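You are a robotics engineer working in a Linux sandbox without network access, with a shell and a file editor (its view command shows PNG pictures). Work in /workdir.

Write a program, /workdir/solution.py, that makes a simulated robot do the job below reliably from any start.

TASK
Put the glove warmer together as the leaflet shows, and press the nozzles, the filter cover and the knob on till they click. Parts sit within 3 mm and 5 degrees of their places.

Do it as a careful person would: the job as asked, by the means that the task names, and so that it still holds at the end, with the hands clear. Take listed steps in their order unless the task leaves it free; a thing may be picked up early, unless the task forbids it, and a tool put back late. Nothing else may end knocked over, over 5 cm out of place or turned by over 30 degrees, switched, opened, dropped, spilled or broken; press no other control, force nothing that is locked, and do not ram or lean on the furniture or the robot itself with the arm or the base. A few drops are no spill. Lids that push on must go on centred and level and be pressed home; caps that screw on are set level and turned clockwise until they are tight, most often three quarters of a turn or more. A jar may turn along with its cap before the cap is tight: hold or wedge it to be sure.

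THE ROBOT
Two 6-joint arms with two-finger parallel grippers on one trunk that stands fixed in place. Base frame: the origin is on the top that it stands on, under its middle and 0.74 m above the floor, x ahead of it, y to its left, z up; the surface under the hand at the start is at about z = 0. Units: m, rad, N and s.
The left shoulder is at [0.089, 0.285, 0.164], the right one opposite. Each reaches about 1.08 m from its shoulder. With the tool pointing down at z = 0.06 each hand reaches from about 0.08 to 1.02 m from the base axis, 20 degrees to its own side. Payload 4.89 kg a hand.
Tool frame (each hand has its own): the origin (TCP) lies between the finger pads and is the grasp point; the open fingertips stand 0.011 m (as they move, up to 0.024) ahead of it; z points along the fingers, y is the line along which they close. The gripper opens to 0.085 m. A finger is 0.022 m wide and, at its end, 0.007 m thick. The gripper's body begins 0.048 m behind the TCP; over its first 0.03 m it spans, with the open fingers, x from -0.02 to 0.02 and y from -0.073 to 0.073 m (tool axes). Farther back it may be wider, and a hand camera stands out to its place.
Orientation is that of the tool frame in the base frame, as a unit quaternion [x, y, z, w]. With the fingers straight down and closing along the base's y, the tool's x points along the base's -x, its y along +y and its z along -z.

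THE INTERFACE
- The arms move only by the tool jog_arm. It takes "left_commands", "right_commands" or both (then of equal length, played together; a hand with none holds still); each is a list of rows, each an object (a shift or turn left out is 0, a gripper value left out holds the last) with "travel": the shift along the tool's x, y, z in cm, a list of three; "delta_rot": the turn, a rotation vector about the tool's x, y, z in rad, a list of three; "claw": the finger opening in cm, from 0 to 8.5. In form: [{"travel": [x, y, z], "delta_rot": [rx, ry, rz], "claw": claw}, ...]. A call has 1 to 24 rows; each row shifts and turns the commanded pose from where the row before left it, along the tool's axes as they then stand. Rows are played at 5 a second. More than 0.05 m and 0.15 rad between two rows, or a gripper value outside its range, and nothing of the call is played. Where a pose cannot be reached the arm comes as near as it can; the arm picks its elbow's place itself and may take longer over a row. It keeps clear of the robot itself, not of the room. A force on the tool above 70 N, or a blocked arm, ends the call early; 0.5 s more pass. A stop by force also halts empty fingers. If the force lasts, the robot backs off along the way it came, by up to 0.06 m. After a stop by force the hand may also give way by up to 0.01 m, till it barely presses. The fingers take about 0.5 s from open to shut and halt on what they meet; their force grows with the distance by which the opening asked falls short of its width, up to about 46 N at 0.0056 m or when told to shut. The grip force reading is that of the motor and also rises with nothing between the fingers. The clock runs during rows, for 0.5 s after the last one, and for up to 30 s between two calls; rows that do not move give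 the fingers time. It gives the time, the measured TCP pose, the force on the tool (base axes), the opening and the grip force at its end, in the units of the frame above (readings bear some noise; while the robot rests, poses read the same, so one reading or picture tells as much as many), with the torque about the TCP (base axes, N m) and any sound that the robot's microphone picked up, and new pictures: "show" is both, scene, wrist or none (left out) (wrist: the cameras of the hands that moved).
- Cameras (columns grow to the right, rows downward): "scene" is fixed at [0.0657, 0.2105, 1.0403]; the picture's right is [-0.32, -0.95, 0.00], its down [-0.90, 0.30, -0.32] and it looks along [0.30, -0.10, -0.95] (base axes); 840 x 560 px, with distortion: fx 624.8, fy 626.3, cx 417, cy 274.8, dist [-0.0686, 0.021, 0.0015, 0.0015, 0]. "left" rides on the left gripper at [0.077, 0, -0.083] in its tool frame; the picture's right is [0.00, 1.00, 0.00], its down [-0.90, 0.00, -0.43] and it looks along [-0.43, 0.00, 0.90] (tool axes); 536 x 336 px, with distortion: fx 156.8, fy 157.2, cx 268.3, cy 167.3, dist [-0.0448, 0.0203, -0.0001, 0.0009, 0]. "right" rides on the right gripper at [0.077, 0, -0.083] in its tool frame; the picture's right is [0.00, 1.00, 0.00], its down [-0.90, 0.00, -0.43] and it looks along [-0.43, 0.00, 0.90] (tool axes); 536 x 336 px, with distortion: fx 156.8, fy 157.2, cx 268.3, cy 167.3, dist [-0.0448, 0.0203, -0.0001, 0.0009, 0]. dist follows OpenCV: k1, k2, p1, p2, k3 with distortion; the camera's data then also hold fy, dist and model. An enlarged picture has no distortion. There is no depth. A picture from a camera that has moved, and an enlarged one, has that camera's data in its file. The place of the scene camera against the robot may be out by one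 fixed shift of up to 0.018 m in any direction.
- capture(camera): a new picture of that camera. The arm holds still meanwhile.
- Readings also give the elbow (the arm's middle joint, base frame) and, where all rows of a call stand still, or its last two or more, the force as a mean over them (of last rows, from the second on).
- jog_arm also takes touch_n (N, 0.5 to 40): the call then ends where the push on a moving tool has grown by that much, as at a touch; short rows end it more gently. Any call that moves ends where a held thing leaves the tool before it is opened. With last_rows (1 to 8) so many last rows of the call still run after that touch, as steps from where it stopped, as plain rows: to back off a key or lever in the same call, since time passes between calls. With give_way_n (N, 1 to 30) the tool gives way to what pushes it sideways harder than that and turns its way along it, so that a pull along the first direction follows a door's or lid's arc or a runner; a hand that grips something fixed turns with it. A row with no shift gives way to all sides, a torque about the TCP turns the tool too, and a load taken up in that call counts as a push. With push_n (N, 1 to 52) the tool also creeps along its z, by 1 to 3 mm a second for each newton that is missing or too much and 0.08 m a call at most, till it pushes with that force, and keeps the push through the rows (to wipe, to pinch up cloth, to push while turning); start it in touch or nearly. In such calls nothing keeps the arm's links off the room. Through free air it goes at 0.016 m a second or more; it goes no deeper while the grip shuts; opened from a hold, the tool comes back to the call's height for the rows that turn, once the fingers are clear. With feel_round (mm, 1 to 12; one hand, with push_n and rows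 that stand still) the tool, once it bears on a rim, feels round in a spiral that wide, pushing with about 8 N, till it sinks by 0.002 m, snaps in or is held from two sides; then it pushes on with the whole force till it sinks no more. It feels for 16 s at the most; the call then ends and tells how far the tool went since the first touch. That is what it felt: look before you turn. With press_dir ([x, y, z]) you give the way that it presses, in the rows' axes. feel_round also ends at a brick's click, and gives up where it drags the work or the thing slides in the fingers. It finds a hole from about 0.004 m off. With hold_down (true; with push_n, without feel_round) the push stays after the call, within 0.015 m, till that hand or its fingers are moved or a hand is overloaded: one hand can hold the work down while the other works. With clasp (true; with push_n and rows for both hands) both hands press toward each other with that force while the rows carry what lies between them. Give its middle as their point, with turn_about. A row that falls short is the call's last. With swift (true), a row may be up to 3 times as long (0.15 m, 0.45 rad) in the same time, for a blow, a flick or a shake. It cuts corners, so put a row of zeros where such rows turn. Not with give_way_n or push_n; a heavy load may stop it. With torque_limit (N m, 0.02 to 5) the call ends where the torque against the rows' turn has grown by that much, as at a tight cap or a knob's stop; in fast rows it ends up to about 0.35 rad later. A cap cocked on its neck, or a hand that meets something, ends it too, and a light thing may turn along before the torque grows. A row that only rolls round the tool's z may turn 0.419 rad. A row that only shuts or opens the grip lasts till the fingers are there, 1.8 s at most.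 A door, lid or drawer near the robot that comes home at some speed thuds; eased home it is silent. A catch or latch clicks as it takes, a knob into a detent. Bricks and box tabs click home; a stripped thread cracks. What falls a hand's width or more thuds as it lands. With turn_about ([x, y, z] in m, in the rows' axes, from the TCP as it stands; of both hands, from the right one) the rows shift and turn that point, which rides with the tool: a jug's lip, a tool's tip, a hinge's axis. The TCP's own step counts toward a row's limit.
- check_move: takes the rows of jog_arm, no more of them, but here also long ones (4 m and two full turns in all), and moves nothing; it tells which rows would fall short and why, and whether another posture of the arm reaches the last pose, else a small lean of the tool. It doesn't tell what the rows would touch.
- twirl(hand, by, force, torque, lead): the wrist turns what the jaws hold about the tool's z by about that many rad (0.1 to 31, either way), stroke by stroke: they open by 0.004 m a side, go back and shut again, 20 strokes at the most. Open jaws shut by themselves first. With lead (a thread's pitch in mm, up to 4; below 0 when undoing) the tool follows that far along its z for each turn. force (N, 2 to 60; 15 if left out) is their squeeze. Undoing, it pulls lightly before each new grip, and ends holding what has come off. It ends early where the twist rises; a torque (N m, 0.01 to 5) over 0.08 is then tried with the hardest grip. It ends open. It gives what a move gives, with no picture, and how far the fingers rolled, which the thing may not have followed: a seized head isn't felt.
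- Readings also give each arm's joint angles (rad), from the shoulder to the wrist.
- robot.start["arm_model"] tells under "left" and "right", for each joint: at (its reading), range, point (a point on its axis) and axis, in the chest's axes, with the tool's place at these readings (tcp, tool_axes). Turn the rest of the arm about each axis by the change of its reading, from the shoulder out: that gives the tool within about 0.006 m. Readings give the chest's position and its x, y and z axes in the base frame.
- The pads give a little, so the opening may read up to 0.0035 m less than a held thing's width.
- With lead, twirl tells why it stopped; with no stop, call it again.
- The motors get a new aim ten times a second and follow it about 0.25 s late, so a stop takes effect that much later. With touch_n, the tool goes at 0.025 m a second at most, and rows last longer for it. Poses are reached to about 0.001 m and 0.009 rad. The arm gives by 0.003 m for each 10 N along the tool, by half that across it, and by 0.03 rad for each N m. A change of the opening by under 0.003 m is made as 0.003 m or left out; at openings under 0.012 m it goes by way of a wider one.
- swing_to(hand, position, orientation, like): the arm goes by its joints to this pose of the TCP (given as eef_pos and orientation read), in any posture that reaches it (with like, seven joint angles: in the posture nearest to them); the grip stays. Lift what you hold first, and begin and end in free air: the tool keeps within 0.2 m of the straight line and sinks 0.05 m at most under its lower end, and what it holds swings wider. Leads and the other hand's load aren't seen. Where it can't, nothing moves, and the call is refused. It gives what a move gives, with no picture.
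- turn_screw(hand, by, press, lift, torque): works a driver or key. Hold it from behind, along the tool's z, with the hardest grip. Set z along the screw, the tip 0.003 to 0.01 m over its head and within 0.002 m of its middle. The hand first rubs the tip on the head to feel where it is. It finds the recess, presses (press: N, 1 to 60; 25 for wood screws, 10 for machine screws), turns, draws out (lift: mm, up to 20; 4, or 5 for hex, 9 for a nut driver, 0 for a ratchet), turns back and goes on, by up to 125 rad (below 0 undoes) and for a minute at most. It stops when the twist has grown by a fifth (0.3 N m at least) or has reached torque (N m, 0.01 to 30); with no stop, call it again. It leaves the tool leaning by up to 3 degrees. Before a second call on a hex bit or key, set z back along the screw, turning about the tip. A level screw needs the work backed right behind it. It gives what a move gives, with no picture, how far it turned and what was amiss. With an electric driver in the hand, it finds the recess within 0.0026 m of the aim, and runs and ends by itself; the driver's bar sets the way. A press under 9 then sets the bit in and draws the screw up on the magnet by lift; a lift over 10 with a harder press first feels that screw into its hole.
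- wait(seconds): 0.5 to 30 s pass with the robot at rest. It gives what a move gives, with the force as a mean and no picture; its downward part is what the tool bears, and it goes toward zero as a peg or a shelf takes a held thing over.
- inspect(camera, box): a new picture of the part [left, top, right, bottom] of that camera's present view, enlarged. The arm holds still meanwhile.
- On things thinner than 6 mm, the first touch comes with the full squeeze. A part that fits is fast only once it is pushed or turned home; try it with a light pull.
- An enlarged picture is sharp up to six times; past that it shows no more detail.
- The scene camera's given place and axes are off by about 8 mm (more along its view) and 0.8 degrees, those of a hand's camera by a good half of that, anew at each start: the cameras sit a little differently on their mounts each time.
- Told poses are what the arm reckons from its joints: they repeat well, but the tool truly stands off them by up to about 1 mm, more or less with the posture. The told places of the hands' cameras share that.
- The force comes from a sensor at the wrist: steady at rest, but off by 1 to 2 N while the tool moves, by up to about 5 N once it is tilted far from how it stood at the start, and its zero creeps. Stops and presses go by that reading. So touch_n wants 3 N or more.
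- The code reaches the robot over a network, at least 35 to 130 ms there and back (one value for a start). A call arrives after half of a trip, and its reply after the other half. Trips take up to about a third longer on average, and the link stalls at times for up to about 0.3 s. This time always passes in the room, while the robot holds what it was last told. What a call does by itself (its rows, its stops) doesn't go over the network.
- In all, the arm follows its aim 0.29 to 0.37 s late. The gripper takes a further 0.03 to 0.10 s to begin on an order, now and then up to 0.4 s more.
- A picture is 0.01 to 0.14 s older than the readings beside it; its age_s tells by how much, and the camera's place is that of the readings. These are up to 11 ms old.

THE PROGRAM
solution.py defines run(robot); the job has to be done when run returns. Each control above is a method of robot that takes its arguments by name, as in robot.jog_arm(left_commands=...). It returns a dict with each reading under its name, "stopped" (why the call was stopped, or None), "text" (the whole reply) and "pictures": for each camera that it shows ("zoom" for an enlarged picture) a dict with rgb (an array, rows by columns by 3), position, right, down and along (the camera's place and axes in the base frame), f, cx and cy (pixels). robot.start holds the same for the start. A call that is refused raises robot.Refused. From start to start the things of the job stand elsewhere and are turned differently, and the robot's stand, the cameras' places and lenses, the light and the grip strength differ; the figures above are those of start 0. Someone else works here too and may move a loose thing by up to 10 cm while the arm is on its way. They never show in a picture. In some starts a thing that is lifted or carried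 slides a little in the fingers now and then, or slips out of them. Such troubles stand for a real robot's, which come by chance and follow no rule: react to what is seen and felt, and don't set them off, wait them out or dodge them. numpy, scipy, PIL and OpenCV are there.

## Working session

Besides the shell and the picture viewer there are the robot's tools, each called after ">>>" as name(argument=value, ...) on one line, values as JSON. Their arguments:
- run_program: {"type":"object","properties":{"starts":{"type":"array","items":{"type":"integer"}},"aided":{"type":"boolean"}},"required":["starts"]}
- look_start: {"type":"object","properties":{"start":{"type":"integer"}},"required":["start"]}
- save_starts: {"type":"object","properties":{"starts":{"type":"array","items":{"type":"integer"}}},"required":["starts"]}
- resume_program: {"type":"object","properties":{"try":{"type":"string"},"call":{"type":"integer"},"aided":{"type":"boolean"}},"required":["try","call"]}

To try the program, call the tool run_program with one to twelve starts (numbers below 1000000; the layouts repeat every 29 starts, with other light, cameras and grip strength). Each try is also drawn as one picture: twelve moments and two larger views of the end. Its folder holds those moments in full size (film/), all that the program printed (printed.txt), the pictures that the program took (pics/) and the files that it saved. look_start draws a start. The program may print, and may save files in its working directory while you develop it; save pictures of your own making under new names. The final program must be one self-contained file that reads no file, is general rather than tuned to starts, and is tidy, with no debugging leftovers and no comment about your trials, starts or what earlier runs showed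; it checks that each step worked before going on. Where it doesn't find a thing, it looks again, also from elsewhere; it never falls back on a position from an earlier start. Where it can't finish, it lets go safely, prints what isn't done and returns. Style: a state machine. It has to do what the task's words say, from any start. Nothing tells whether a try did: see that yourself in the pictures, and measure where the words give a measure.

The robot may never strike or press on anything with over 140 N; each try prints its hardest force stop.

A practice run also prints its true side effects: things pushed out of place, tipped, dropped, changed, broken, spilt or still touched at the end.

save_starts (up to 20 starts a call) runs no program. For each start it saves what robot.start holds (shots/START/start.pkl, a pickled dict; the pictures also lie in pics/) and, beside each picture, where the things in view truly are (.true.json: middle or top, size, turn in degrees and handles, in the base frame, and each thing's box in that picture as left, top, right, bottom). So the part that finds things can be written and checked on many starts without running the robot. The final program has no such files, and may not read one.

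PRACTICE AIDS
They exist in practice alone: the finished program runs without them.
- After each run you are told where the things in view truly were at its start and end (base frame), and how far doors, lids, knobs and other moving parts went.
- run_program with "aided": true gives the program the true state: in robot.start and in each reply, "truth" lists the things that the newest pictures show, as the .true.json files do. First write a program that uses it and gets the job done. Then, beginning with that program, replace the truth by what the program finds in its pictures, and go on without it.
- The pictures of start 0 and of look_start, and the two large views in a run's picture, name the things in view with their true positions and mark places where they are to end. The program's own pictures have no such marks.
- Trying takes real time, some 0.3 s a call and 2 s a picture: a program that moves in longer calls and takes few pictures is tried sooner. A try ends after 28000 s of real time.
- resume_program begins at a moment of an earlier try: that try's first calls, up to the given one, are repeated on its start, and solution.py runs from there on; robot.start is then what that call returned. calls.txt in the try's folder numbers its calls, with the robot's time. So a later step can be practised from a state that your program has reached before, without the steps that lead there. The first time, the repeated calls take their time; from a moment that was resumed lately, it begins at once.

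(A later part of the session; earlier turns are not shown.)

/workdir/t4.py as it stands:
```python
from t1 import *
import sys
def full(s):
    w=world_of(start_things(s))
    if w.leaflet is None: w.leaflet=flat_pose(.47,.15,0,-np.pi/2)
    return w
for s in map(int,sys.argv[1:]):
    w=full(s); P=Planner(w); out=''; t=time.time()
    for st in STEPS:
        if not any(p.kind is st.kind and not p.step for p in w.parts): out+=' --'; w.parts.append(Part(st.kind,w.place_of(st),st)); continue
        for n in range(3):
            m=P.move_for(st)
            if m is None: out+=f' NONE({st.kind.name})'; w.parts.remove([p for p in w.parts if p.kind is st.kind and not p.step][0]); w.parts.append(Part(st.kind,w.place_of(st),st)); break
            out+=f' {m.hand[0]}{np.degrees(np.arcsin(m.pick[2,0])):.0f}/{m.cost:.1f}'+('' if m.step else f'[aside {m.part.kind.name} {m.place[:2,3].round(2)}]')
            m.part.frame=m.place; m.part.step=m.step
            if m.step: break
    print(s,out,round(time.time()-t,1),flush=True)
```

```bash
cd /workdir; (python3 t4.py $(seq 0 14) > w/p1.txt &  python3 t4.py $(seq 15 28) > w/p2.txt; wait); cat w/p1.txt w/p2.txt | cut -c1-200
```

```text
0  l40/1.9 l10/1.7 r0/1.6 r0/1.1[aside teal nozzle [ 0.38 -0.22]] l10/1.4 l0/0.2 l0/0.3 l0/0.4 l20/0.9 l0/0.9 r0/0.9 r0/1.6 l0/1.4 11.4
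1  l20/1.5 l10/1.7 r0/1.6 l20/1.4 l0/0.2 l0/0.2 l10/0.7 l20/1.0 l0/0.9 l0/0.9 l10/1.8 -- 8.2
2  l40/2.2 l-10/1.9 r0/1.6 l10/1.3 l0/0.2 l0/0.3 l10/0.8 l20/1.1 l0/1.0 -- l10/1.8 l10/1.4 8.7
3  l-30/1.8 l-10/1.7 r0/1.6 l10/1.4 l0/0.2 l0/0.3 l10/0.7 l20/1.0 l0/0.9 r0/0.9 l0/1.6 l0/1.3 10.2
4  l30/1.6 l10/1.7 r0/1.6 l10/1.4 l0/0.2 l0/0.2 l10/0.7 l20/1.1 l0/1.0 r0/0.9 l10/1.8 l10/1.4 10.0
5  l40/2.5 l10/1.7 r0/1.6 l-10/1.5 l0/0.2 l0/0.3 l-20/1.0 l70/2.2 l0/0.9 l0/1.1 l0/1.7 l10/1.4 9.7
6  -- l10/1.7 l0/1.7 l10/1.3 l0/0.2 l0/0.2 l10/0.8 l30/1.2 l0/0.9 l0/0.9 l10/1.8 r10/1.7 9.4
7  l-30/1.7 l10/1.7 r0/1.6 l0/1.4 l0/0.2 l0/0.3 l10/0.7 l-20/1.2 l0/1.0 r0/0.9 r0/1.6 r10/1.8 10.2
8  l20/1.5 l10/1.9 r0/1.6 l0/1.4 l0/0.2 l0/0.2 l10/0.7 l20/0.9 l0/1.0 l0/0.9 l10/1.8 r10/1.7 9.6
9  l-40/1.9 l0/1.4 r0/1.6 l-10/1.6 l0/0.2 l0/0.3 l10/0.7 l-20/1.2 l0/0.9 l0/0.9 r0/1.6 r0/1.7 9.8
10  l40/1.9 l10/1.8 r0/1.5 l50/2.6 l0/0.2 l0/0.2 l10/0.7 l20/1.0 l0/1.0 -- l10/1.8 -- 6.7
11  l10/1.4 l0/1.5 r0/1.6 l0/1.3 l0/0.2 l0/0.2 l0/0.4 l10/0.8 l0/0.9 l0/1.0 r20/1.8 r0/1.6 10.5
12  l20/1.5 l0/1.6 r0/1.6 l10/1.3 l0/0.2 l0/0.2 l10/0.7 l20/1.0 l0/1.0 -- l10/1.8 -- 6.9
13  -- l10/1.7 r0/1.5 l20/1.4 l0/0.2 l0/0.2 l10/0.7 l-20/1.1 l0/0.9 r10/1.4 r10/1.7 r20/2.0 8.4
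14  l10/1.4 l0/1.5 r0/1.5 l0/1.4 l0/0.2 l0/0.3 l10/0.7 l20/1.1 l0/1.0 l0/0.9 r0/1.4 l10/1.4 10.6
15  l-30/1.7 l-10/1.8 r10/1.8 l10/1.3 l0/0.2 l0/0.3 l10/0.9 l40/1.5 l0/1.0 r0/0.9 l10/1.8 r-10/1.5 10.1
16  l30/1.6 l10/1.8 r0/1.6 l0/1.3 l0/0.2 l0/0.2 l10/0.8 l30/1.3 l0/1.0 r0/0.9 l10/1.8 l0/1.4 10.4
17  l-20/1.5 l0/1.4 r0/1.6 NONE(drip tray) l0/0.2 l0/0.3 l10/0.7 l20/1.0 l0/1.0 r-10/1.4 r0/1.5 r10/1.8 11.2
18  -- l-10/1.8 r0/1.6 l-10/2.3 l0/0.2 l0/0.2 l0/0.3 l10/0.8 l0/1.0 r0/0.9 l10/1.7 r0/1.7 9.4
19  l30/1.8 l0/1.7 r0/1.6 l10/2.4 l0/0.2 l0/0.3 l-20/1.0 l70/2.3 l0/1.0 r0/0.9 l10/1.9 -- 7.3
20  l40/1.8 l10/1.7 r0/1.5 l0/1.4 l0/0.2 l0/0.2 l0/0.3 l10/0.7 l0/0.9 r0/0.9 l20/2.1 r-10/1.5 9.1
21  l50/2.4 l0/1.5 r0/1.6 l-10/1.7 l0/0.2 l0/0.2 l10/0.8 l30/1.2 l0/0.9 l0/0.9 l10/1.7 -- 7.9
22  l40/1.8 l-10/1.8 r0/1.5 l0/1.5 l0/0.2 l0/0.3 l10/0.8 l30/1.2 l0/0.9 r0/0.9 l0/1.7 l10/1.4 10.5
23  l10/1.4 l0/1.6 r0/1.6 l0/1.3 l0/0.2 l0/0.2 l10/0.7 -- l0/1.0 r0/0.9 l10/1.8 r10/1.7 8.4
24  l30/1.6 l10/1.7 r0/1.6 l10/1.3 l0/0.2 l0/0.2 l10/0.8 l30/1.2 l0/0.9 r0/0.9 l0/1.9 l10/1.4 9.9
25  l40/1.9 l-10/1.8 r0/1.6 l10/1.4 l0/0.2 l0/0.3 l10/0.7 l20/0.9 l0/0.9 r0/0.9 l0/1.6 r10/1.8 9.4
26  l20/1.5 l10/1.7 r0/1.6 l30/1.6 l0/0.2 l0/0.2 l10/0.7 l20/1.0 l0/0.9 l0/0.9 l0/1.7 -- 8.4
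27  l60/2.3[aside short tube [0.26 0.54]] l30/0.7[aside short tube [0.5  0.54]] l40/1.9 l0/1.5 r0/1.5 l10/1.4 l0/0.2 l0/0.3 l0/0.3 l20/0.9 l0/0.9 l0/0.9 l20/1.8 -- 8.7
28  l50/2.2 l0/1.5 r0/1.6 l10/2.0 l0/0.2 l0/0.3 l20/1.0 l60/2.0 l0/0.9 l0/0.9 l10/1.7 -- 7.7
```

>>> run_program(starts=[34,42,37,43,44,45,47,50,51,52], aided=true)

```text
start 34: the program ran to its end; ended at 1688 s after 1090 calls; force stops 0; side effects: none; picture: runs/022_start34/film.png
truly, at the start (base frame, m): warmer base middle [0.276, 0.152, 0.04], turned -88.0 degrees; short tube middle [0.176, 0.38, 0.056], turned -87.0 degrees; long tube middle [0.374, 0.389, 0.083], turned -87.0 degrees; long tube middle [0.308, 0.386, 0.083], turned -87.0 degrees; short tube middle [0.242, 0.383, 0.056], turned -87.0 degrees; air filter middle [0.204, 0.513, 0.014], turned -69.0 degrees; drip tray middle [0.433, 0.029, 0.01], turned -102.0 degrees; nozzle middle [0.253, -0.147, 0.024], turned -121.0 degrees; nozzle middle [0.124, 0.029, 0.03], turned -70.0 degrees; nozzle middle [0.205, -0.075, 0.03], turned -92.0 degrees; nozzle middle [0.315, -0.081, 0.024], turned -68.0 degrees; filter cover middle [0.343, 0.489, 0.01], turned -109.0 degrees; timer knob middle [0.326, -0.198, 0.01], turned -120.0 degrees; leaflet middle [0.598, 0.177, 0.133], turned -89.0 degrees; tube holder middle [0.275, 0.385, 0.011], turned -87.0 degrees; leaflet middle [0.851, 0.15, 0.133], turned 90.0 degrees
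truly, at the end (base frame, m): warmer base middle [0.276, 0.152, 0.04], turned -88.0 degrees; short tube middle [0.313, 0.264, 0.105], turned 35.0 degrees; long tube middle [0.318, 0.116, 0.132], turned -135.0 degrees; long tube middle [0.316, 0.19, 0.132], turned -135.0 degrees; short tube middle [0.304, -0.066, 0.017], turned 169.0 degrees; drip tray middle [0.24, 0.143, 0.065], turned -88.0 degrees; nozzle middle [0.313, 0.264, 0.165], turned -68.0 degrees; nozzle middle [0.292, -0.126, 0.02], turned 180.0 degrees; filter cover middle [0.236, 0.25, 0.079], turned 173.0 degrees; timer knob middle [0.244, 0.042, 0.067], turned -77.0 degrees; leaflet middle [0.598, 0.177, 0.133], turned -89.0 degrees
search: the teal nozzle isn't in sight
search: the teal nozzle isn't in sight
search: the teal nozzle isn't in sight
search: the teal nozzle isn't in sight
search: the teal nozzle isn't in sight
Not done: teal nozzle.

start 42: the program ran to its end; ended at 654 s after 451 calls; force stops 0; side effects: none; picture: runs/022_start42/film.png
truly, at the start (base frame, m): warmer base middle [0.273, 0.105, 0.04], turned -93.0 degrees; short tube middle [0.197, 0.344, 0.056], turned -97.0 degrees; long tube middle [0.393, 0.319, 0.083], turned -97.0 degrees; long tube middle [0.328, 0.327, 0.083], turned -98.0 degrees; short tube middle [0.262, 0.335, 0.056], turned -97.0 degrees; drip tray middle [0.353, -0.153, 0.01], turned -100.0 degrees; nozzle middle [0.155, -0.091, 0.03], turned -70.0 degrees; nozzle middle [0.258, -0.204, 0.03], turned -94.0 degrees; nozzle middle [0.243, -0.135, 0.024], turned -66.0 degrees; filter cover middle [0.355, 0.452, 0.01], turned -56.0 degrees; timer knob middle [0.441, -0.236, 0.01], turned -87.0 degrees; leaflet middle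 [0.532, 0.039, 0.133], turned -98.0 degrees; leaflet middle [0.801, 0.1, 0.133], turned 90.0 degrees; tube holder middle [0.295, 0.331, 0.011], turned -97.0 degrees; wing nut middle [0.97, -0.275, 0.013], turned 90.0 degrees; wing nut middle [0.97, -0.205, 0.013], turned 90.0 degrees
truly, at the end (base frame, m): warmer base middle [0.274, 0.105, 0.04], turned -93.0 degrees; short tube middle [0.32, 0.213, 0.105], turned 120.0 degrees; long tube middle [0.313, 0.066, 0.132], turned -140.0 degrees; long tube middle [0.317, 0.14, 0.132], turned -141.0 degrees; short tube middle [0.309, -0.008, 0.105], turned -150.0 degrees; drip tray middle [0.237, 0.098, 0.065], turned -92.0 degrees; nozzle middle [0.309, -0.008, 0.164], turned -156.0 degrees; nozzle middle [0.317, 0.14, 0.225], turned -33.0 degrees; nozzle middle [0.313, 0.066, 0.225], turned -107.0 degrees; nozzle middle [0.32, 0.213, 0.164], turned -49.0 degrees; filter cover middle [0.243, 0.206, 0.079], turned -119.0 degrees; timer knob middle [0.233, -0.002, 0.067], turned -39.0 degrees
The glove warmer is put together.

start 37: the program ran to its end; ended at 857 s after 470 calls; force stops 0; side effects: none; picture: runs/022_start37/film.png
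truly, at the start (base frame, m): warmer base middle [0.245, 0.153, 0.04], turned -79.0 degrees; short tube middle [0.239, 0.374, 0.056], turned -85.0 degrees; long tube middle [0.437, 0.391, 0.083], turned -85.0 degrees; long tube middle [0.371, 0.386, 0.083], turned -85.0 degrees; short tube middle [0.305, 0.38, 0.056], turned -85.0 degrees; air filter middle [0.27, 0.52, 0.014], turned -61.0 degrees; drip tray middle [0.43, -0.075, 0.01], turned -88.0 degrees; nozzle middle [0.146, -0.169, 0.024], turned -97.0 degrees; nozzle middle [0.157, -0.055, 0.03], turned -61.0 degrees; nozzle middle [0.322, -0.162, 0.03], turned -114.0 degrees; nozzle middle [0.306, -0.089, 0.024], turned -55.0 degrees; filter cover middle [0.426, 0.496, 0.01], turned -77.0 degrees; timer knob middle [0.53, -0.15, 0.01], turned -100.0 degrees; leaflet middle [0.613, 0.122, 0.133], turned -93.0 degrees; tube holder middle [0.338, 0.383, 0.011], turned -85.0 degrees; leaflet middle [0.851, 0.15, 0.133], turned 90.0 degrees
truly, at the end (base frame, m): warmer base middle [0.245, 0.153, 0.04], turned -79.0 degrees; short tube middle [0.265, 0.27, 0.105], turned -54.0 degrees; long tube middle [0.292, 0.125, 0.132], turned -135.0 degrees; long tube middle [0.279, 0.197, 0.132], turned -124.0 degrees; short tube middle [0.306, 0.052, 0.105], turned -145.0 degrees; drip tray middle [0.211, 0.139, 0.065], turned -80.0 degrees; nozzle middle [0.146, -0.169, 0.024], turned -97.0 degrees; nozzle middle [0.279, 0.197, 0.225], turned -25.0 degrees; nozzle middle [0.292, 0.124, 0.225], turned -93.0 degrees; nozzle middle [0.306, -0.089, 0.024], turned -55.0 degrees; filter cover middle [0.192, 0.245, 0.079], turned -137.0 degrees; timer knob middle [0.23, 0.041, 0.067], turned -39.0 degrees
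approach: there is no clear way
approach: there is no clear way
approach: there is no clear way
approach: there is no clear way
approach: there is no clear way
Not done: teal nozzle, teal nozzle.

start 43: the program ran to its end; ended at 684 s after 457 calls; force stops 0; side effects: none; picture: runs/022_start43/film.png
truly, at the start (base frame, m): warmer base middle [0.334, 0.149, 0.04], turned -88.0 degrees; short tube middle [0.211, 0.373, 0.056], turned -86.0 degrees; long tube middle [0.408, 0.386, 0.083], turned -86.0 degrees; long tube middle [0.342, 0.382, 0.083], turned -86.0 degrees; short tube middle [0.277, 0.378, 0.056], turned -86.0 degrees; air filter middle [0.354, 0.502, 0.014], turned -114.0 degrees; drip tray middle [0.42, -0.079, 0.01], turned -112.0 degrees; nozzle middle [0.131, -0.084, 0.024], turned -62.0 degrees; nozzle middle [0.203, -0.078, 0.03], turned -68.0 degrees; nozzle middle [0.313, -0.196, 0.03], turned -102.0 degrees; nozzle middle [0.198, 0.016, 0.024], turned -76.0 degrees; filter cover middle [0.477, 0.476, 0.01], turned -118.0 degrees; timer knob middle [0.306, -0.077, 0.01], turned -92.0 degrees; leaflet middle [0.611, 0.169, 0.133], turned -87.0 degrees; tube holder middle [0.309, 0.38, 0.011], turned -86.0 degrees; leaflet middle [0.851, 0.15, 0.133], turned 90.0 degrees
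truly, at the end (base frame, m): warmer base middle [0.334, 0.149, 0.04], turned -88.0 degrees; short tube middle [0.371, 0.261, 0.105], turned 106.0 degrees; long tube middle [0.377, 0.113, 0.132], turned -135.0 degrees; long tube middle [0.374, 0.187, 0.132], turned -123.0 degrees; short tube middle [0.38, 0.039, 0.105], turned -145.0 degrees; air filter middle [0.295, 0.247, 0.069], turned -172.0 degrees; drip tray middle [0.298, 0.139, 0.065], turned -87.0 degrees; nozzle middle [0.38, 0.04, 0.165], turned -29.0 degrees; nozzle middle [0.374, 0.187, 0.225], turned -26.0 degrees; nozzle middle [0.377, 0.113, 0.225], turned -80.0 degrees; nozzle middle [0.371, 0.261, 0.164], turned -83.0 degrees; filter cover middle [0.295, 0.247, 0.079], turned -156.0 degrees; timer knob middle [0.302, 0.039, 0.067], turned -79.0 degrees; leaflet middle [0.611, 0.169, 0.133], turned -87.0 degrees
The glove warmer is put together.

start 44: the program ran to its end; ended at 661 s after 461 calls; force stops 0; side effects: none; picture: runs/022_start44/film.png
truly, at the start (base frame, m): warmer base middle [0.251, 0.139, 0.04], turned -97.0 degrees; short tube middle [0.187, 0.374, 0.056], turned -86.0 degrees; long tube middle [0.385, 0.389, 0.083], turned -86.0 degrees; long tube middle [0.319, 0.384, 0.083], turned -86.0 degrees; short tube middle [0.253, 0.379, 0.056], turned -86.0 degrees; air filter middle [0.274, 0.527, 0.014], turned -69.0 degrees; drip tray middle [0.411, -0.043, 0.01], turned -93.0 degrees; nozzle middle [0.218, -0.087, 0.03], turned -83.0 degrees; nozzle middle [0.307, -0.151, 0.03], turned -55.0 degrees; nozzle middle [0.291, -0.06, 0.024], turned -97.0 degrees; filter cover middle [0.355, 0.5, 0.01], turned -97.0 degrees; timer knob middle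 [0.285, -0.255, 0.01], turned -56.0 degrees; leaflet middle [0.578, 0.04, 0.133], turned -92.0 degrees; leaflet middle [0.851, 0.15, 0.133], turned 90.0 degrees
truly, at the end (base frame, m): warmer base middle [0.251, 0.139, 0.04], turned -97.0 degrees; short tube middle [0.305, 0.244, 0.105], turned -40.0 degrees; long tube middle [0.288, 0.098, 0.132], turned -133.0 degrees; long tube middle [0.296, 0.171, 0.132], turned -132.0 degrees; short tube middle [0.279, 0.024, 0.105], turned -124.0 degrees; drip tray middle [0.214, 0.136, 0.065], turned -97.0 degrees; nozzle middle [0.305, 0.244, 0.165], turned 21.0 degrees; nozzle middle [0.288, 0.098, 0.225], turned -70.0 degrees; nozzle middle [0.296, 0.171, 0.225], turned -22.0 degrees; nozzle middle [0.279, 0.024, 0.164], turned -94.0 degrees; filter cover middle [0.227, 0.242, 0.079], turned -154.0 degrees; timer knob middle [0.202, 0.036, 0.067], turned -3.0 degrees
The glove warmer is put together.

start 45: the program ran to its end; ended at 669 s after 474 calls; force stops 0; side effects: none; picture: runs/022_start45/film.png
truly, at the start (base frame, m): warmer base middle [0.256, 0.147, 0.04], turned -80.0 degrees; short tube middle [0.192, 0.37, 0.056], turned -84.0 degrees; long tube middle [0.389, 0.391, 0.083], turned -84.0 degrees; long tube middle [0.323, 0.384, 0.083], turned -84.0 degrees; short tube middle [0.257, 0.377, 0.056], turned -84.0 degrees; air filter middle [0.27, 0.487, 0.014], turned -111.0 degrees; drip tray middle [0.413, -0.012, 0.01], turned -79.0 degrees; nozzle middle [0.296, -0.197, 0.024], turned -105.0 degrees; nozzle middle [0.252, -0.081, 0.03], turned -67.0 degrees; nozzle middle [0.368, -0.129, 0.03], turned -79.0 degrees; nozzle middle [0.322, -0.061, 0.024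], turned -90.0 degrees; filter cover middle [0.365, 0.51, 0.01], turned -83.0 degrees; timer knob middle [0.45, -0.196, 0.01], turned -124.0 degrees; leaflet middle [0.572, 0.256, 0.133], turned -87.0 degrees; leaflet middle [0.851, 0.15, 0.133], turned 90.0 degrees; tube holder middle [0.29, 0.38, 0.011], turned -84.0 degrees
truly, at the end (base frame, m): warmer base middle [0.256, 0.147, 0.04], turned -80.0 degrees; short tube middle [0.278, 0.263, 0.105], turned -5.0 degrees; long tube middle [0.304, 0.118, 0.132], turned -135.0 degrees; long tube middle [0.29, 0.19, 0.132], turned -135.0 degrees; short tube middle [0.316, 0.044, 0.105], turned -112.0 degrees; drip tray middle [0.222, 0.134, 0.065], turned -80.0 degrees; nozzle middle [0.278, 0.263, 0.165], turned -24.0 degrees; nozzle middle [0.304, 0.118, 0.225], turned -56.0 degrees; nozzle middle [0.29, 0.191, 0.225], turned -49.0 degrees; nozzle middle [0.316, 0.045, 0.164], turned -80.0 degrees; filter cover middle [0.204, 0.24, 0.079], turned -142.0 degrees; timer knob middle [0.24, 0.035, 0.067], turned -89.0 degrees; leaflet middle [0.572, 0.256, 0.133], turned -87.0 degrees
The glove warmer is put together.

start 47: the program ran to its end; ended at 675 s after 467 calls; force stops 0; side effects: none; picture: runs/022_start47/film.png
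truly, at the start (base frame, m): warmer base middle [0.24, 0.148, 0.04], turned -90.0 degrees; short tube middle [0.251, 0.366, 0.056], turned -91.0 degrees; long tube middle [0.449, 0.363, 0.083], turned -91.0 degrees; long tube middle [0.383, 0.364, 0.083], turned -91.0 degrees; short tube middle [0.317, 0.365, 0.056], turned -91.0 degrees; air filter middle [0.169, 0.487, 0.014], turned -92.0 degrees; drip tray middle [0.4, -0.022, 0.01], turned -78.0 degrees; nozzle middle [0.246, -0.185, 0.024], turned -112.0 degrees; nozzle middle [0.257, -0.086, 0.03], turned -123.0 degrees; nozzle middle [0.42, -0.128, 0.03], turned -63.0 degrees; nozzle middle [0.325, -0.057, 0.024], turned -96.0 degrees; timer knob middle [0.418, -0.205, 0.01], turned -63.0 degrees; leaflet middle [0.851, 0.15, 0.133], turned 90.0 degrees; leaflet middle [0.586, 0.053, 0.133], turned -84.0 degrees; tube holder middle [0.35, 0.364, 0.011], turned -91.0 degrees; clamp bar middle [1.015, 0.45, 0.012], turned 90.0 degrees
truly, at the end (base frame, m): warmer base middle [0.24, 0.148, 0.04], turned -90.0 degrees; short tube middle [0.281, 0.259, 0.105], turned -31.0 degrees; long tube middle [0.282, 0.111, 0.132], turned -141.0 degrees; long tube middle [0.281, 0.186, 0.132], turned -131.0 degrees; short tube middle [0.282, 0.037, 0.105], turned -151.0 degrees; drip tray middle [0.204, 0.141, 0.065], turned -90.0 degrees; nozzle middle [0.282, 0.037, 0.165], turned -91.0 degrees; nozzle middle [0.282, 0.111, 0.225], turned -113.0 degrees; nozzle middle [0.281, 0.186, 0.225], turned -43.0 degrees; nozzle middle [0.281, 0.259, 0.164], turned -45.0 degrees; filter cover middle [0.204, 0.248, 0.079], turned -158.0 degrees; timer knob middle [0.205, 0.04, 0.067], turned -16.0 degrees
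The glove warmer is put together.

start 50: the program ran to its end; ended at 666 s after 452 calls; force stops 0; side effects: none; picture: runs/022_start50/film.png
truly, at the start (base frame, m): warmer base middle [0.278, 0.16, 0.04], turned -91.0 degrees; short tube middle [0.202, 0.37, 0.056], turned -91.0 degrees; long tube middle [0.4, 0.368, 0.083], turned -91.0 degrees; long tube middle [0.334, 0.368, 0.083], turned -91.0 degrees; short tube middle [0.268, 0.369, 0.056], turned -91.0 degrees; air filter middle [0.18, 0.482, 0.014], turned -55.0 degrees; drip tray middle [0.415, -0.016, 0.01], turned -76.0 degrees; nozzle middle [0.202, -0.123, 0.024], turned -74.0 degrees; nozzle middle [0.224, -0.051, 0.03], turned -109.0 degrees; nozzle middle [0.329, -0.174, 0.03], turned -120.0 degrees; nozzle middle [0.336, -0.058, 0.024], turned -86.0 degrees; filter cover middle [0.395, 0.47, 0.01], turned -68.0 degrees; timer knob middle [0.394, -0.244, 0.01], turned -120.0 degrees; leaflet middle [0.851, 0.15, 0.133], turned 90.0 degrees; leaflet middle [0.596, 0.046, 0.133], turned -98.0 degrees; clamp bar middle [1.015, 0.45, 0.012], turned 90.0 degrees
truly, at the end (base frame, m): warmer base middle [0.278, 0.16, 0.04], turned -91.0 degrees; short tube middle [0.322, 0.27, 0.105], turned -61.0 degrees; long tube middle [0.318, 0.122, 0.132], turned -132.0 degrees; long tube middle [0.32, 0.195, 0.132], turned -132.0 degrees; short tube middle [0.316, 0.048, 0.105], turned -142.0 degrees; drip tray middle [0.241, 0.153, 0.065], turned -91.0 degrees; nozzle middle [0.322, 0.27, 0.164], turned 37.0 degrees; nozzle middle [0.32, 0.195, 0.226], turned -71.0 degrees; nozzle middle [0.318, 0.121, 0.225], turned -95.0 degrees; nozzle middle [0.316, 0.048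, 0.164], turned -77.0 degrees; filter cover middle [0.245, 0.261, 0.079], turned -99.0 degrees; timer knob middle [0.239, 0.053, 0.067], turned -71.0 degrees
The glove warmer is put together.

start 51: the program ran to its end; ended at 733 s after 477 calls; force stops 0; side effects: none; picture: runs/022_start51/film.png
truly, at the start (base frame, m): warmer base middle [0.246, 0.143, 0.04], turned -97.0 degrees; short tube middle [0.205, 0.383, 0.056], turned -93.0 degrees; long tube middle [0.403, 0.372, 0.083], turned -93.0 degrees; long tube middle [0.337, 0.376, 0.083], turned -93.0 degrees; short tube middle [0.271, 0.379, 0.056], turned -93.0 degrees; air filter middle [0.227, 0.512, 0.014], turned -114.0 degrees; drip tray middle [0.412, -0.03, 0.01], turned -122.0 degrees; nozzle middle [0.335, -0.177, 0.024], turned -55.0 degrees; nozzle middle [0.204, -0.065, 0.03], turned -93.0 degrees; nozzle middle [0.412, -0.135, 0.03], turned -103.0 degrees; nozzle middle [0.299, -0.104, 0.024], turned -118.0 degrees; filter cover middle [0.432, 0.479, 0.01], turned -121.0 degrees; timer knob middle [0.459, -0.207, 0.01], turned -92.0 degrees; leaflet middle [0.596, 0.042, 0.133], turned -91.0 degrees; leaflet middle [0.851, 0.15, 0.133], turned 90.0 degrees; tube holder middle [0.304, 0.378, 0.011], turned -93.0 degrees
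truly, at the end (base frame, m): warmer base middle [0.246, 0.143, 0.04], turned -97.0 degrees; short tube middle [0.301, 0.247, 0.105], turned -70.0 degrees; long tube middle [0.282, 0.1, 0.132], turned -139.0 degrees; long tube middle [0.292, 0.174, 0.132], turned -141.0 degrees; short tube middle [0.273, 0.027, 0.105], turned -162.0 degrees; drip tray middle [0.209, 0.14, 0.065], turned -97.0 degrees; nozzle middle [0.301, 0.247, 0.164], turned 88.0 degrees; nozzle middle [0.292, 0.175, 0.225], turned -60.0 degrees; nozzle middle [0.282, 0.1, 0.225], turned -70.0 degrees; nozzle middle [0.272, 0.027, 0.164], turned -115.0 degrees; filter cover middle [0.223, 0.246, 0.079], turned -168.0 degrees; timer knob middle [0.197, 0.04, 0.067], turned -30.0 degrees
insert: the timer knob doesn't go in
align: the place of the teal nozzle can't be made out
The glove warmer is put together.

start 52: the program ran to its end; ended at 676 s after 468 calls; force stops 0; side effects: none; picture: runs/022_start52/film.png
truly, at the start (base frame, m): warmer base middle [0.254, 0.128, 0.04], turned -86.0 degrees; short tube middle [0.214, 0.388, 0.056], turned -90.0 degrees; long tube middle [0.412, 0.386, 0.083], turned -90.0 degrees; long tube middle [0.346, 0.387, 0.083], turned -90.0 degrees; short tube middle [0.28, 0.387, 0.056], turned -90.0 degrees; air filter middle [0.34, 0.482, 0.014], turned -103.0 degrees; drip tray middle [0.431, -0.033, 0.01], turned -72.0 degrees; nozzle middle [0.156, -0.164, 0.024], turned -69.0 degrees; nozzle middle [0.232, -0.068, 0.03], turned -66.0 degrees; nozzle middle [0.307, -0.154, 0.03], turned -102.0 degrees; nozzle middle [0.339, -0.097, 0.024], turned -91.0 degrees; filter cover middle [0.467, 0.48, 0.01], turned -76.0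 degrees; timer knob middle [0.442, -0.14, 0.01], turned -123.0 degrees; leaflet middle [0.597, 0.086, 0.133], turned -89.0 degrees; tube holder middle [0.313, 0.387, 0.011], turned -90.0 degrees; leaflet middle [0.851, 0.15, 0.133], turned 90.0 degrees
truly, at the end (base frame, m): warmer base middle [0.254, 0.128, 0.04], turned -86.0 degrees; short tube middle [0.286, 0.242, 0.105], turned -66.0 degrees; long tube middle [0.297, 0.095, 0.132], turned -145.0 degrees; long tube middle [0.292, 0.168, 0.132], turned -136.0 degrees; short tube middle [0.303, 0.02, 0.105], turned -154.0 degrees; air filter middle [0.211, 0.225, 0.069], turned -178.0 degrees; drip tray middle [0.217, 0.118, 0.065], turned -86.0 degrees; nozzle middle [0.303, 0.02, 0.164], turned -105.0 degrees; nozzle middle [0.292, 0.168, 0.225], turned -21.0 degrees; nozzle middle [0.297, 0.095, 0.225], turned -78.0 degrees; nozzle middle [0.286, 0.242, 0.164], turned -47.0 degrees; filter cover middle [0.21, 0.225, 0.079], turned -131.0 degrees; timer knob middle [0.226, 0.018, 0.067], turned -173.0 degrees
grasp: the fingers haven't taken the timer knob
approach: the timer knob has been moved
The glove warmer is put together.
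```

```bash
cd /workdir; grep -n "" runs/022_start34/log.txt | sed -n '/== short tube/,$p' | cut -c1-190 | head -120 | tail -95
```

```text
117:recover [302-303] t=447.2 cpu 0.0 
118:plan [304-303] t=447.2 cpu 0.0 
119:    #307 base(1) sup 0.00 sight 0.01 moved 0.0 0.0 yaw -87.70 | err -0.9 0.7 yaw -88.0
120:    #309 base(1) sup 0.00 sight 0.00 moved 0.0 0.0 yaw -87.70 | err -0.9 0.7 yaw -88.0
121:align: the place of the short tube can't be made out
122:recover [310-311] t=455.0 cpu 0.0 
123:plan [312-311] t=455.0 cpu 0.0 
124:    #315 base(1) sup 0.00 sight 0.01 moved 0.0 0.0 yaw -87.70 | err -0.9 0.7 yaw -88.0
125:    #317 base(1) sup 0.00 sight 0.00 moved 0.0 0.0 yaw -87.70 | err -0.9 0.7 yaw -88.0
126:align: the place of the short tube can't be made out
127:recover [318-319] t=462.6 cpu 0.0 
128:plan [320-319] t=462.6 cpu 0.0 
129:    #323 short tube sup 0.80 sight 0.85 moved 0.9 1.4 0.0 tilt 0.1 | err -1.1 0.0 -0.4 tilt 0
130:    #323 short tube sup 0.73 sight 0.86 moved -3.9 1.6 -0.7 tilt 5.1 | err -0.5 -4.8 -1.1 tilt 0
131:    #323 short tube sup 0.70 sight 0.73 moved -15.3 1.1 12.0 tilt 30.9 | err 2.1 -15.9 11.5 tilt 0
132:insert [324-326] t=472.1 cpu 0.0 off 0.0 0.2 0.0 rot -0.3 0.2 -0.1 F [ 0.  -0.3  0.8] -> RELEASE
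133:    #330 short tube sup 0.93 sight 1.00 moved 0.1 -0.1 0.0 tilt 0.0 | err -0.9 -0.1 -0.5 tilt 0
134:plan [331-330] t=476.0 cpu 0.1 == short tube left cost 0.4 lean 0 pick -120 at [0.42 0.26 0.  ] 
135:    #334 base(1) sup 0.95 sight 0.22 moved 0.2 -1.0 yaw -87.69 | err -0.8 -0.4 yaw -88.0
136:    #336 short tube sup 0.97 sight 1.00 moved 0.1 0.6 0.0 tilt 0.0 | err -0.8 0.5 -0.5 tilt 0
137:grasp [337-340] t=491.2 cpu 0.0 gap 0.0318
138:    #344 base(1) sup 0.98 sight 0.18 moved 0.3 -0.4 yaw -87.70 | err -0.6 0.3 yaw -88.0
139:    #346 short tube sup 0.96 sight 0.79 moved 0.1 1.0 0.0 tilt 0.1 | err -0.7 0.4 -0.2 tilt 0
140:    #346 short tube sup 0.96 sight 0.79 moved -0.2 1.0 0.4 tilt 0.3 | err -0.9 0.2 0.2 tilt 0
141:    #346 short tube sup 0.96 sight 0.79 moved -0.2 1.0 0.4 tilt 0.3 | err -0.9 0.2 0.2 tilt 0
142:    #351 base(1) sup 0.00 sight 0.01 moved 0.0 0.0 yaw -87.70 | err -0.6 0.3 yaw -88.0
143:insert [347-351] t=504.3 cpu 0.1 off -0.1 -0.5 -0.1 rot -0.0 0.1 0.1 F [0.5 0.6 0.9] -> PRESS
144:    peak [-4.1, 1.4, 17.5] at 0.3 0.0 0.0 end 0.3 0.0 0.0 4 False
145:press [352-355] t=509.6 cpu 0.0 off 0.3 -0.5 -0.1 rot -0.0 0.1 0.1 F [0.3 0.6 1.2] -> RELEASE
146:    #359 short tube sup 0.99 sight 1.00 moved -0.3 -0.2 0.0 tilt 0.0 | err -1.4 0.7 -0.5 tilt 0
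147:plan [360-359] t=513.5 cpu 1.3 == orange nozzle left cost 0.9 lean 0 pick 120 at [ 0.206 -0.074  0.   ] 
148:    #363 base(1) sup 0.00 sight 0.01 moved 0.2 -0.1 yaw -87.13 | err -0.4 0.3 yaw -88.0
149:    #365 orange nozzle sup 0.99 sight 1.00 moved -0.9 -0.3 0.0 tilt 0.0 | err 0.3 0.5 0.0 tilt 0
150:grasp [366-369] t=531.5 cpu 0.0 gap 0.0377
151:    #373 long tube sup 0.98 sight 1.00 moved 0.8 -0.2 0.0 tilt 0.0 | err -0.0 0.6 -0.0 tilt 0
152:    #375 orange nozzle sup 0.98 sight 0.56 moved -0.2 0.5 0.1 tilt 0.8 | err -0.6 0.6 0.1 tilt 0
153:    #375 orange nozzle sup 0.97 sight 0.54 moved -1.7 0.5 1.3 tilt 1.2 | err -2.0 1.0 1.3 tilt 0
154:    #375 orange nozzle sup 0.98 sight 0.54 moved -3.5 0.5 2.7 tilt 4.1 | err -3.7 1.5 2.8 tilt 0
155:    #380 base(1) sup 0.00 sight 0.00 moved 0.0 0.0 yaw -87.70 | err -0.6 0.3 yaw -88.0
156:insert [376-380] t=544.6 cpu 0.0 off 0.3 -0.1 7.7 rot 0.3 0.0 0.0 F [ 0.5  0.7 -0.2] -> PRESS
157:   >> 388 553.6 None snap
158:    peak [-2.4, 1.9, 21.7] at 0.1 -0.1 -7.7 end 0.1 -0.1 -7.7 9 True
159:press [381-389] t=555.3 cpu 0.0 off -0.0 -0.1 -0.0 rot -0.3 -0.1 -0.0 F [0.1 2.5 0.9] -> RELEASE
160:    #393 orange nozzle sup 0.94 sight 1.00 moved 0.5 -0.2 0.0 tilt 0.0 | err 0.5 0.4 -0.0 tilt 1
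161:plan [394-393] t=559.5 cpu 0.6 == orange nozzle left cost 1.1 lean 0 pick 60 at [0.124 0.029 0.   ] 
162:    #397 base(1) sup 0.00 sight 0.00 moved 0.0 0.0 yaw -87.70 | err -0.6 0.3 yaw -88.0
163:    #399 orange nozzle sup 1.00 sight 1.00 moved -1.6 -0.8 0.0 tilt 0.0 | err -1.3 -0.4 0.0 tilt 0
164:grasp [400-406] t=580.3 cpu 0.0 gap 0.0381
165:    #410 long tube sup 0.95 sight 1.00 moved 0.4 -1.0 0.0 tilt 0.0 | err -0.9 -0.0 -0.0 tilt 0
166:    #412 orange nozzle sup 0.99 sight 0.58 moved -0.7 -0.5 0.0 tilt 0.1 | err -0.6 -0.1 -0.2 tilt 0
167:    #412 orange nozzle sup 0.98 sight 0.56 moved -1.7 -0.5 0.9 tilt 1.6 | err -0.7 0.9 0.7 tilt 0
168:    #412 orange nozzle sup 0.97 sight 0.56 moved -4.8 -0.6 3.4 tilt 6.2 | err -0.8 4.0 3.2 tilt 0
169:    #417 base(1) sup 0.00 sight 0.00 moved 0.0 0.0 yaw -87.70 | err -0.6 0.3 yaw -88.0
170:insert [413-417] t=592.4 cpu 0.0 off 0.1 -0.2 8.2 rot -0.1 -0.0 0.0 F [ 0.1  1.7 -0.6] -> PRESS
171:   >> 426 602.6 None snap
172:    peak [-2.0, 2.1, 25.1] at 0.5 -0.1 -5.5 end -0.3 0.0 -8.1 10 True
173:press [418-427] t=604.5 cpu 0.0 off -0.3 -0.4 0.1 rot 0.1 -0.3 0.2 F [-0.1  1.3 -0.5] -> RELEASE
174:    #431 orange nozzle sup 1.00 sight 1.00 moved -0.3 -0.1 0.0 tilt 0.0 | err -0.2 -0.1 -0.0 tilt 0
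175:plan [432-431] t=608.7 cpu 1.9 == teal nozzle left cost 1.7 lean 0 pick 180 at [ 0.254 -0.147  0.   ] 
176:    #435 base(1) sup 0.00 sight 0.00 moved 0.0 0.0 yaw -87.70 | err -0.6 0.3 yaw -88.0
177:    #437 teal nozzle sup 0.84 sight 1.00 moved -1.1 0.1 0.0 tilt 0.0 | err -0.1 0.4 0.0 tilt 0
178:grasp [438-441] t=626.4 cpu 0.0 gap 0.0377
179:    #445 short tube sup 0.99 sight 1.00 moved 0.2 0.2 0.0 tilt 0.0 | err -1.2 0.8 -0.5 tilt 0
180:    #447 teal nozzle sup 0.87 sight 0.62 moved 0.8 1.5 0.1 tilt 0.3 | err -1.2 0.8 -0.1 tilt 0
181:    #447 teal nozzle sup 0.88 sight 0.62 moved -0.4 1.4 1.2 tilt 1.7 | err -1.9 -0.2 1.0 tilt 0
182:    #447 teal nozzle sup 0.90 sight 0.57 moved -6.0 1.4 6.1 tilt 11.3 | err -5.2 -4.6 5.9 tilt 0
183:    #453 base(1) sup 0.00 sight 0.00 moved 0.0 0.0 yaw -87.70 | err -0.6 0.3 yaw -88.0
184:insert [448-453] t=642.5 cpu 0.0 off -0.0 -0.4 8.2 rot 0.1 -0.2 0.0 F [0.  1.1 0.3] -> PRESS
185:   >> 460 650.4 None snap
186:    peak [-3.1, 3.9, 20.4] at 0.0 0.1 -4.0 end 0.1 0.0 -7.5 8 True
187:press [454-461] t=652.1 cpu 0.0 off 0.3 -0.2 0.7 rot -0.1 -0.1 0.0 F [0.5 1.6 1.4] -> RELEASE
188:    #465 teal nozzle sup 1.00 sight 1.00 moved 0.3 0.3 0.0 tilt 0.0 | err -0.9 1.1 -1.0 tilt 1
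189:plan [466-465] t=656.0 cpu 1.1 == teal nozzle left cost 1.5 lean 10 pick 130 at [ 0.316 -0.08   0.   ] 
190:    #469 base(1) sup 0.00 sight 0.00 moved 0.0 0.0 yaw -87.70 | err -0.6 0.3 yaw -88.0
191:    #471 teal nozzle sup 0.83 sight 1.00 moved -1.1 -0.4 0.0 tilt 0.0 | err 0.1 0.4 0.0 tilt 0
192:grasp [472-475] t=674.0 cpu 0.0 gap 0.0381
193:    #479 short tube sup 0.53 sight 1.00 moved 0.9 -2.6 0.0 tilt 0.0 | err 0.7 -2.1 -0.5 tilt 0
194:    #481 teal nozzle sup 0.70 sight 0.67 moved -0.8 -0.3 -0.0 tilt 0.3 | err -1.1 -0.0 0.2 tilt 0
195:    #481 teal nozzle sup 0.71 sight 0.65 moved -2.1 -0.2 1.7 tilt 1.8 | err -2.1 0.8 2.0 tilt 0
196:    #481 teal nozzle sup 0.77 sight 0.62 moved -3.6 -0.2 3.7 tilt 4.5 | err -3.3 1.7 3.9 tilt 0
197:insert: the teal nozzle doesn't go in
198:recover [490-491] t=694.1 cpu 0.0 
199:plan [492-491] t=694.1 cpu 0.0 
200:    #495 short tube sup 0.16 sight 1.00 moved -0.4 0.9 0.0 tilt 0.0 | err -20.7 20.8 -37.5 tilt 1
201:    #497 base(1) sup 0.00 sight 0.00 moved 0.0 0.0 yaw -87.70 | err -0.6 0.3 yaw -88.0
202:align: the place of the teal nozzle can't be made out
203:recover [498-499] t=701.5 cpu 0.0 
204:plan [500-499] t=701.5 cpu 0.0 
205:    #503 short tube sup 0.21 sight 1.00 moved 3.8 2.3 0.0 tilt 0.0 | err 22.5 25.3 -37.5 tilt 1
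206:    #505 base(1) sup 0.00 sight 0.00 moved 0.0 0.0 yaw -87.70 | err -0.6 0.3 yaw -88.0
207:align: the place of the teal nozzle can't be made out
208:recover [506-507] t=710.8 cpu 0.0 
209:plan [508-507] t=710.8 cpu 0.0 
210:    #511 short tube sup 0.18 sight 1.00 moved -0.4 -0.8 0.0 tilt 0.0 | err 27.3 13.1 -37.5 tilt 1
211:    #513 base(1) sup 0.00 sight 0.00 moved 0.0 0.0 yaw -87.70 | err -0.6 0.3 yaw -88.0
```

```bash
cd /workdir; grep -n "" runs/022_start37/log.txt | sed -n '/== orange/,$p' | cut -c1-190 | sed -n 12,50p; for s in 51 52; do grep -B7 -A8 -E "^(insert|align|grasp): " runs/022_start$s/log.txt | cut -c1-190; done
```

```text
138:    peak [-2.6, 0.0, 33.1] at -0.1 0.1 -4.7 end -0.5 -0.1 -8.6 11 True
139:press [344-354] t=508.1 cpu 0.0 off -0.5 0.7 2.8 rot -0.1 -0.3 -0.0 F [ 0.2  0.7 -0.5] -> RELEASE
140:    #358 orange nozzle sup 0.86 sight 1.00 moved 0.8 0.4 0.0 tilt 0.0 | err 2.2 -0.1 -0.0 tilt 0
141:plan [359-358] t=512.1 cpu 0.7 == orange nozzle left cost 1.0 lean 0 pick 130 at [ 0.321 -0.163  0.   ] 
142:    #362 base(1) sup 0.00 sight 0.00 moved 0.0 0.0 yaw -79.35 | err 1.3 0.6 yaw -79.0
143:    #364 orange nozzle sup 0.96 sight 1.00 moved 2.2 0.8 0.0 tilt 0.0 | err 1.3 -0.3 0.0 tilt 0
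144:grasp [365-368] t=528.4 cpu 0.0 gap 0.0376
145:    #372 long tube sup 0.98 sight 0.96 moved -0.1 -0.6 -0.0 tilt 0.0 | err 1.2 -0.5 -0.0 tilt 0
146:    #374 orange nozzle sup 1.00 sight 0.42 moved -0.5 0.4 -0.0 tilt 0.4 | err 1.1 0.3 0.3 tilt 0
147:    #374 orange nozzle sup 1.00 sight 0.42 moved -0.6 0.4 0.0 tilt 0.6 | err 1.0 0.3 0.3 tilt 0
148:    #374 orange nozzle sup 0.97 sight 0.40 moved -1.1 0.4 0.5 tilt 1.2 | err 0.6 0.6 0.8 tilt 0
149:    #379 base(1) sup 0.00 sight 0.00 moved 0.0 0.0 yaw -79.35 | err 1.3 0.6 yaw -79.0
150:insert [375-379] t=540.9 cpu 0.0 off 0.3 -0.7 7.6 rot 0.3 0.1 0.0 F [ 0.2  0.6 -0.5] -> PRESS
151:   >> 386 548.7 None snap
152:    peak [-0.7, 1.4, 19.5] at -0.1 0.0 -3.9 end -0.6 0.4 -7.5 8 True
153:press [380-387] t=550.4 cpu 0.0 off -0.2 -0.0 0.7 rot 0.3 0.1 -0.1 F [ 0.   0.2 -0.8] -> RELEASE
154:    #391 orange nozzle sup 0.92 sight 1.00 moved 0.0 -0.9 0.0 tilt 0.0 | err 2.2 -0.3 -0.0 tilt 0
155:plan [392-391] t=554.5 cpu 1.5 == teal nozzle left cost 1.9 lean 10 pick 170 at [ 0.306 -0.09   0.   ] 
156:    #395 base(1) sup 0.00 sight 0.00 moved 0.0 0.0 yaw -79.35 | err 1.3 0.6 yaw -79.0
157:    #397 teal nozzle sup 0.00 sight 0.00 moved 0.0 0.0 0.0 tilt 0.0 | err -0.4 -1.1 0.0 tilt 0
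158:approach: the teal nozzle isn't where it was
159:recover [398-399] t=565.3 cpu 0.0 
160:plan [400-399] t=565.3 cpu 0.0 
161:search: the teal nozzle isn't in sight
162:recover [453-453] t=666.9 cpu 0.0 
163:plan [454-453] t=666.9 cpu 0.5 == teal nozzle left cost 3.8 lean -40 pick 100 at [ 0.145 -0.17   0.   ] 
164:approach: there is no clear way
165:recover [457-457] t=689.2 cpu 0.0 
166:plan [458-457] t=689.2 cpu 0.5 == teal nozzle left cost 5.3 lean -40 pick 100 at [ 0.145 -0.17   0.   ] 
167:approach: there is no clear way
168:recover [458-458] t=702.0 cpu 0.0 
169:plan [459-458] t=702.0 cpu 0.5 == teal nozzle left cost 6.8 lean -40 pick 100 at [ 0.145 -0.17   0.   ] 
170:approach: there is no clear way
171:recover [459-459] t=714.9 cpu 0.0 
172:plan [460-459] t=714.9 cpu 0.5 == teal nozzle left cost 8.2 lean -40 pick 100 at [ 0.145 -0.17   0.   ] 
173:approach: there is no clear way
174:recover [460-460] t=727.5 cpu 0.0 
175:plan [461-460] t=727.5 cpu 0.5 == teal nozzle left cost 9.7 lean -40 pick 100 at [ 0.145 -0.17   0.   ] 
176:approach: there is no clear way
    #123 base(1) sup 0.00 sight 0.00 moved 0.0 0.0 yaw -97.33 | err 0.7 -0.5 yaw -97.0
    #125 timer knob sup 0.89 sight 1.00 moved -1.6 -0.3 0.0 tilt 0.0 | err -0.7 1.9 0.0 tilt 0
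grasp [126-129] t=225.0 cpu 0.0 gap 0.0316
    #133 base(1) sup 0.99 sight 0.47 moved -1.8 2.1 yaw -96.98 | err -1.8 1.9 yaw -97.0
    #135 timer knob sup 0.94 sight 0.65 moved 0.9 1.7 -0.1 tilt 0.4 | err -1.4 0.8 0.1 tilt 0
    #135 timer knob sup 0.94 sight 0.65 moved 1.3 1.7 -0.5 tilt 0.8 | err -1.4 1.2 -0.4 tilt 0
    #135 timer knob sup 0.94 sight 0.65 moved 1.2 1.7 -0.3 tilt 2.1 | err -1.4 1.1 -0.2 tilt 0
insert: the timer knob doesn't go in
recover [141-142] t=242.8 cpu 0.0 
plan [143-142] t=242.8 cpu 0.0 
    #146 base(1) sup 1.00 sight 0.48 moved 0.0 0.0 yaw -96.91 | err -1.9 2.0 yaw -97.0
    #148 timer knob sup 0.96 sight 0.65 moved -0.1 0.3 -0.1 tilt 0.2 | err -1.6 1.1 0.0 tilt 2
    #148 timer knob sup 0.96 sight 0.65 moved 0.4 0.3 -0.6 tilt 1.5 | err -1.5 1.6 -0.4 tilt 2
    #148 timer knob sup 0.98 sight 0.65 moved 0.2 0.2 -0.1 tilt 4.1 | err -1.5 1.3 0.1 tilt 2
    #155 base(1) sup 1.00 sight 0.29 moved -0.2 -0.3 yaw -96.87 | err -2.0 1.7 yaw -97.0
insert [149-155] t=257.6 cpu 0.1 off -0.2 -0.3 1.6 rot 0.0 -0.0 -0.0 F [-0.5 -0.2  2. ] -> PRESS
--
    #388 orange nozzle sup 1.00 sight 1.00 moved -0.5 0.4 0.0 tilt 0.0 | err -0.9 2.4 -0.0 tilt 1
plan [389-388] t=595.9 cpu 2.0 == teal nozzle left cost 1.7 lean 0 pick 170 at [ 0.336 -0.176  0.   ] 
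    #394 base(1) sup 0.00 sight 0.00 moved 0.0 0.0 yaw -97.21 | err 0.5 -0.7 yaw -97.0
    #396 teal nozzle sup 0.79 sight 1.00 moved 0.2 -1.3 0.0 tilt 0.0 | err 0.8 -0.2 0.0 tilt 0
grasp [397-400] t=624.3 cpu 0.0 gap 0.0376
    #404 short tube sup 0.00 sight 0.00 moved 0.0 0.0 0.0 tilt 0.0 | err -0.1 -0.2 -0.5 tilt 0
    #406 base(1) sup 0.00 sight 0.00 moved 0.0 0.0 yaw -97.21 | err 0.5 -0.7 yaw -97.0
align: the place of the teal nozzle can't be made out
recover [407-408] t=635.4 cpu 0.0 
plan [409-408] t=635.4 cpu 0.0 
    #412 short tube sup 0.99 sight 1.00 moved -0.3 0.2 0.0 tilt 0.0 | err -0.4 -0.0 -0.5 tilt 0
    #414 teal nozzle sup 0.97 sight 0.60 moved -1.3 0.4 0.0 tilt 0.6 | err -0.4 -0.1 -0.1 tilt 1
    #414 teal nozzle sup 0.99 sight 0.58 moved -2.1 0.4 0.7 tilt 1.3 | err 0.1 -0.7 0.6 tilt 1
    #414 teal nozzle sup 0.99 sight 0.57 moved -5.5 0.3 3.6 tilt 7.7 | err 2.5 -3.1 3.5 tilt 1
    #419 base(1) sup 0.00 sight 0.00 moved 0.0 0.0 yaw -97.21 | err 0.5 -0.7 yaw -97.0
insert [415-419] t=649.0 cpu 0.0 off 0.3 0.6 8.3 rot 0.2 0.0 0.0 F [ 0.2  0.5 -0.1] -> PRESS
   >> 111 179.4 None snap
    peak [-4.0, 1.3, 15.3] at -0.5 0.1 -1.3 end -0.5 0.1 -1.3 4 True
press [109-112] t=181.0 cpu 0.0 off -0.4 0.2 0.4 rot 0.1 -0.3 0.0 F [ 0.4 -0.9  1.3] -> RELEASE
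    #116 filter cover sup 1.00 sight 1.00 moved -0.4 0.2 0.0 tilt 0.0 | err -0.1 -0.3 -0.0 tilt 0
plan [117-116] t=184.7 cpu 1.5 == timer knob right cost 1.5 lean 0 pick -120 at [ 0.444 -0.138  0.   ] 
    #122 base(1) sup 0.94 sight 0.38 moved 1.2 -0.3 yaw -85.85 | err 0.7 -0.2 yaw -86.0
    #124 timer knob sup 0.81 sight 1.00 moved -1.5 -0.3 0.0 tilt 0.0 | err -0.0 1.5 0.0 tilt 0
grasp: the fingers haven't taken the timer knob
recover [129-130] t=210.7 cpu 0.0 
plan [131-130] t=210.7 cpu 1.5 == timer knob right cost 1.5 lean 0 pick -120 at [ 0.442 -0.138  0.   ] 
    #133 base(1) sup 0.98 sight 0.38 moved -0.2 0.4 yaw -85.44 | err -0.7 0.5 yaw -86.0
    #133 timer knob sup 0.00 sight 1.00 moved 0.0 0.0 0.0 tilt 0.0 | err 53.0 -10.5 0.0 tilt 0
    #133 timer knob sup 0.94 sight 1.00 moved 1.8 1.0 0.0 tilt 0.0 | err 0.8 1.0 0.0 tilt 0
approach: the timer knob has been moved
recover [134-135] t=217.3 cpu 0.0 
plan [136-135] t=217.3 cpu 1.3 == timer knob left cost 1.6 lean 0 pick 130 at [ 0.39  -0.127  0.   ] 
```

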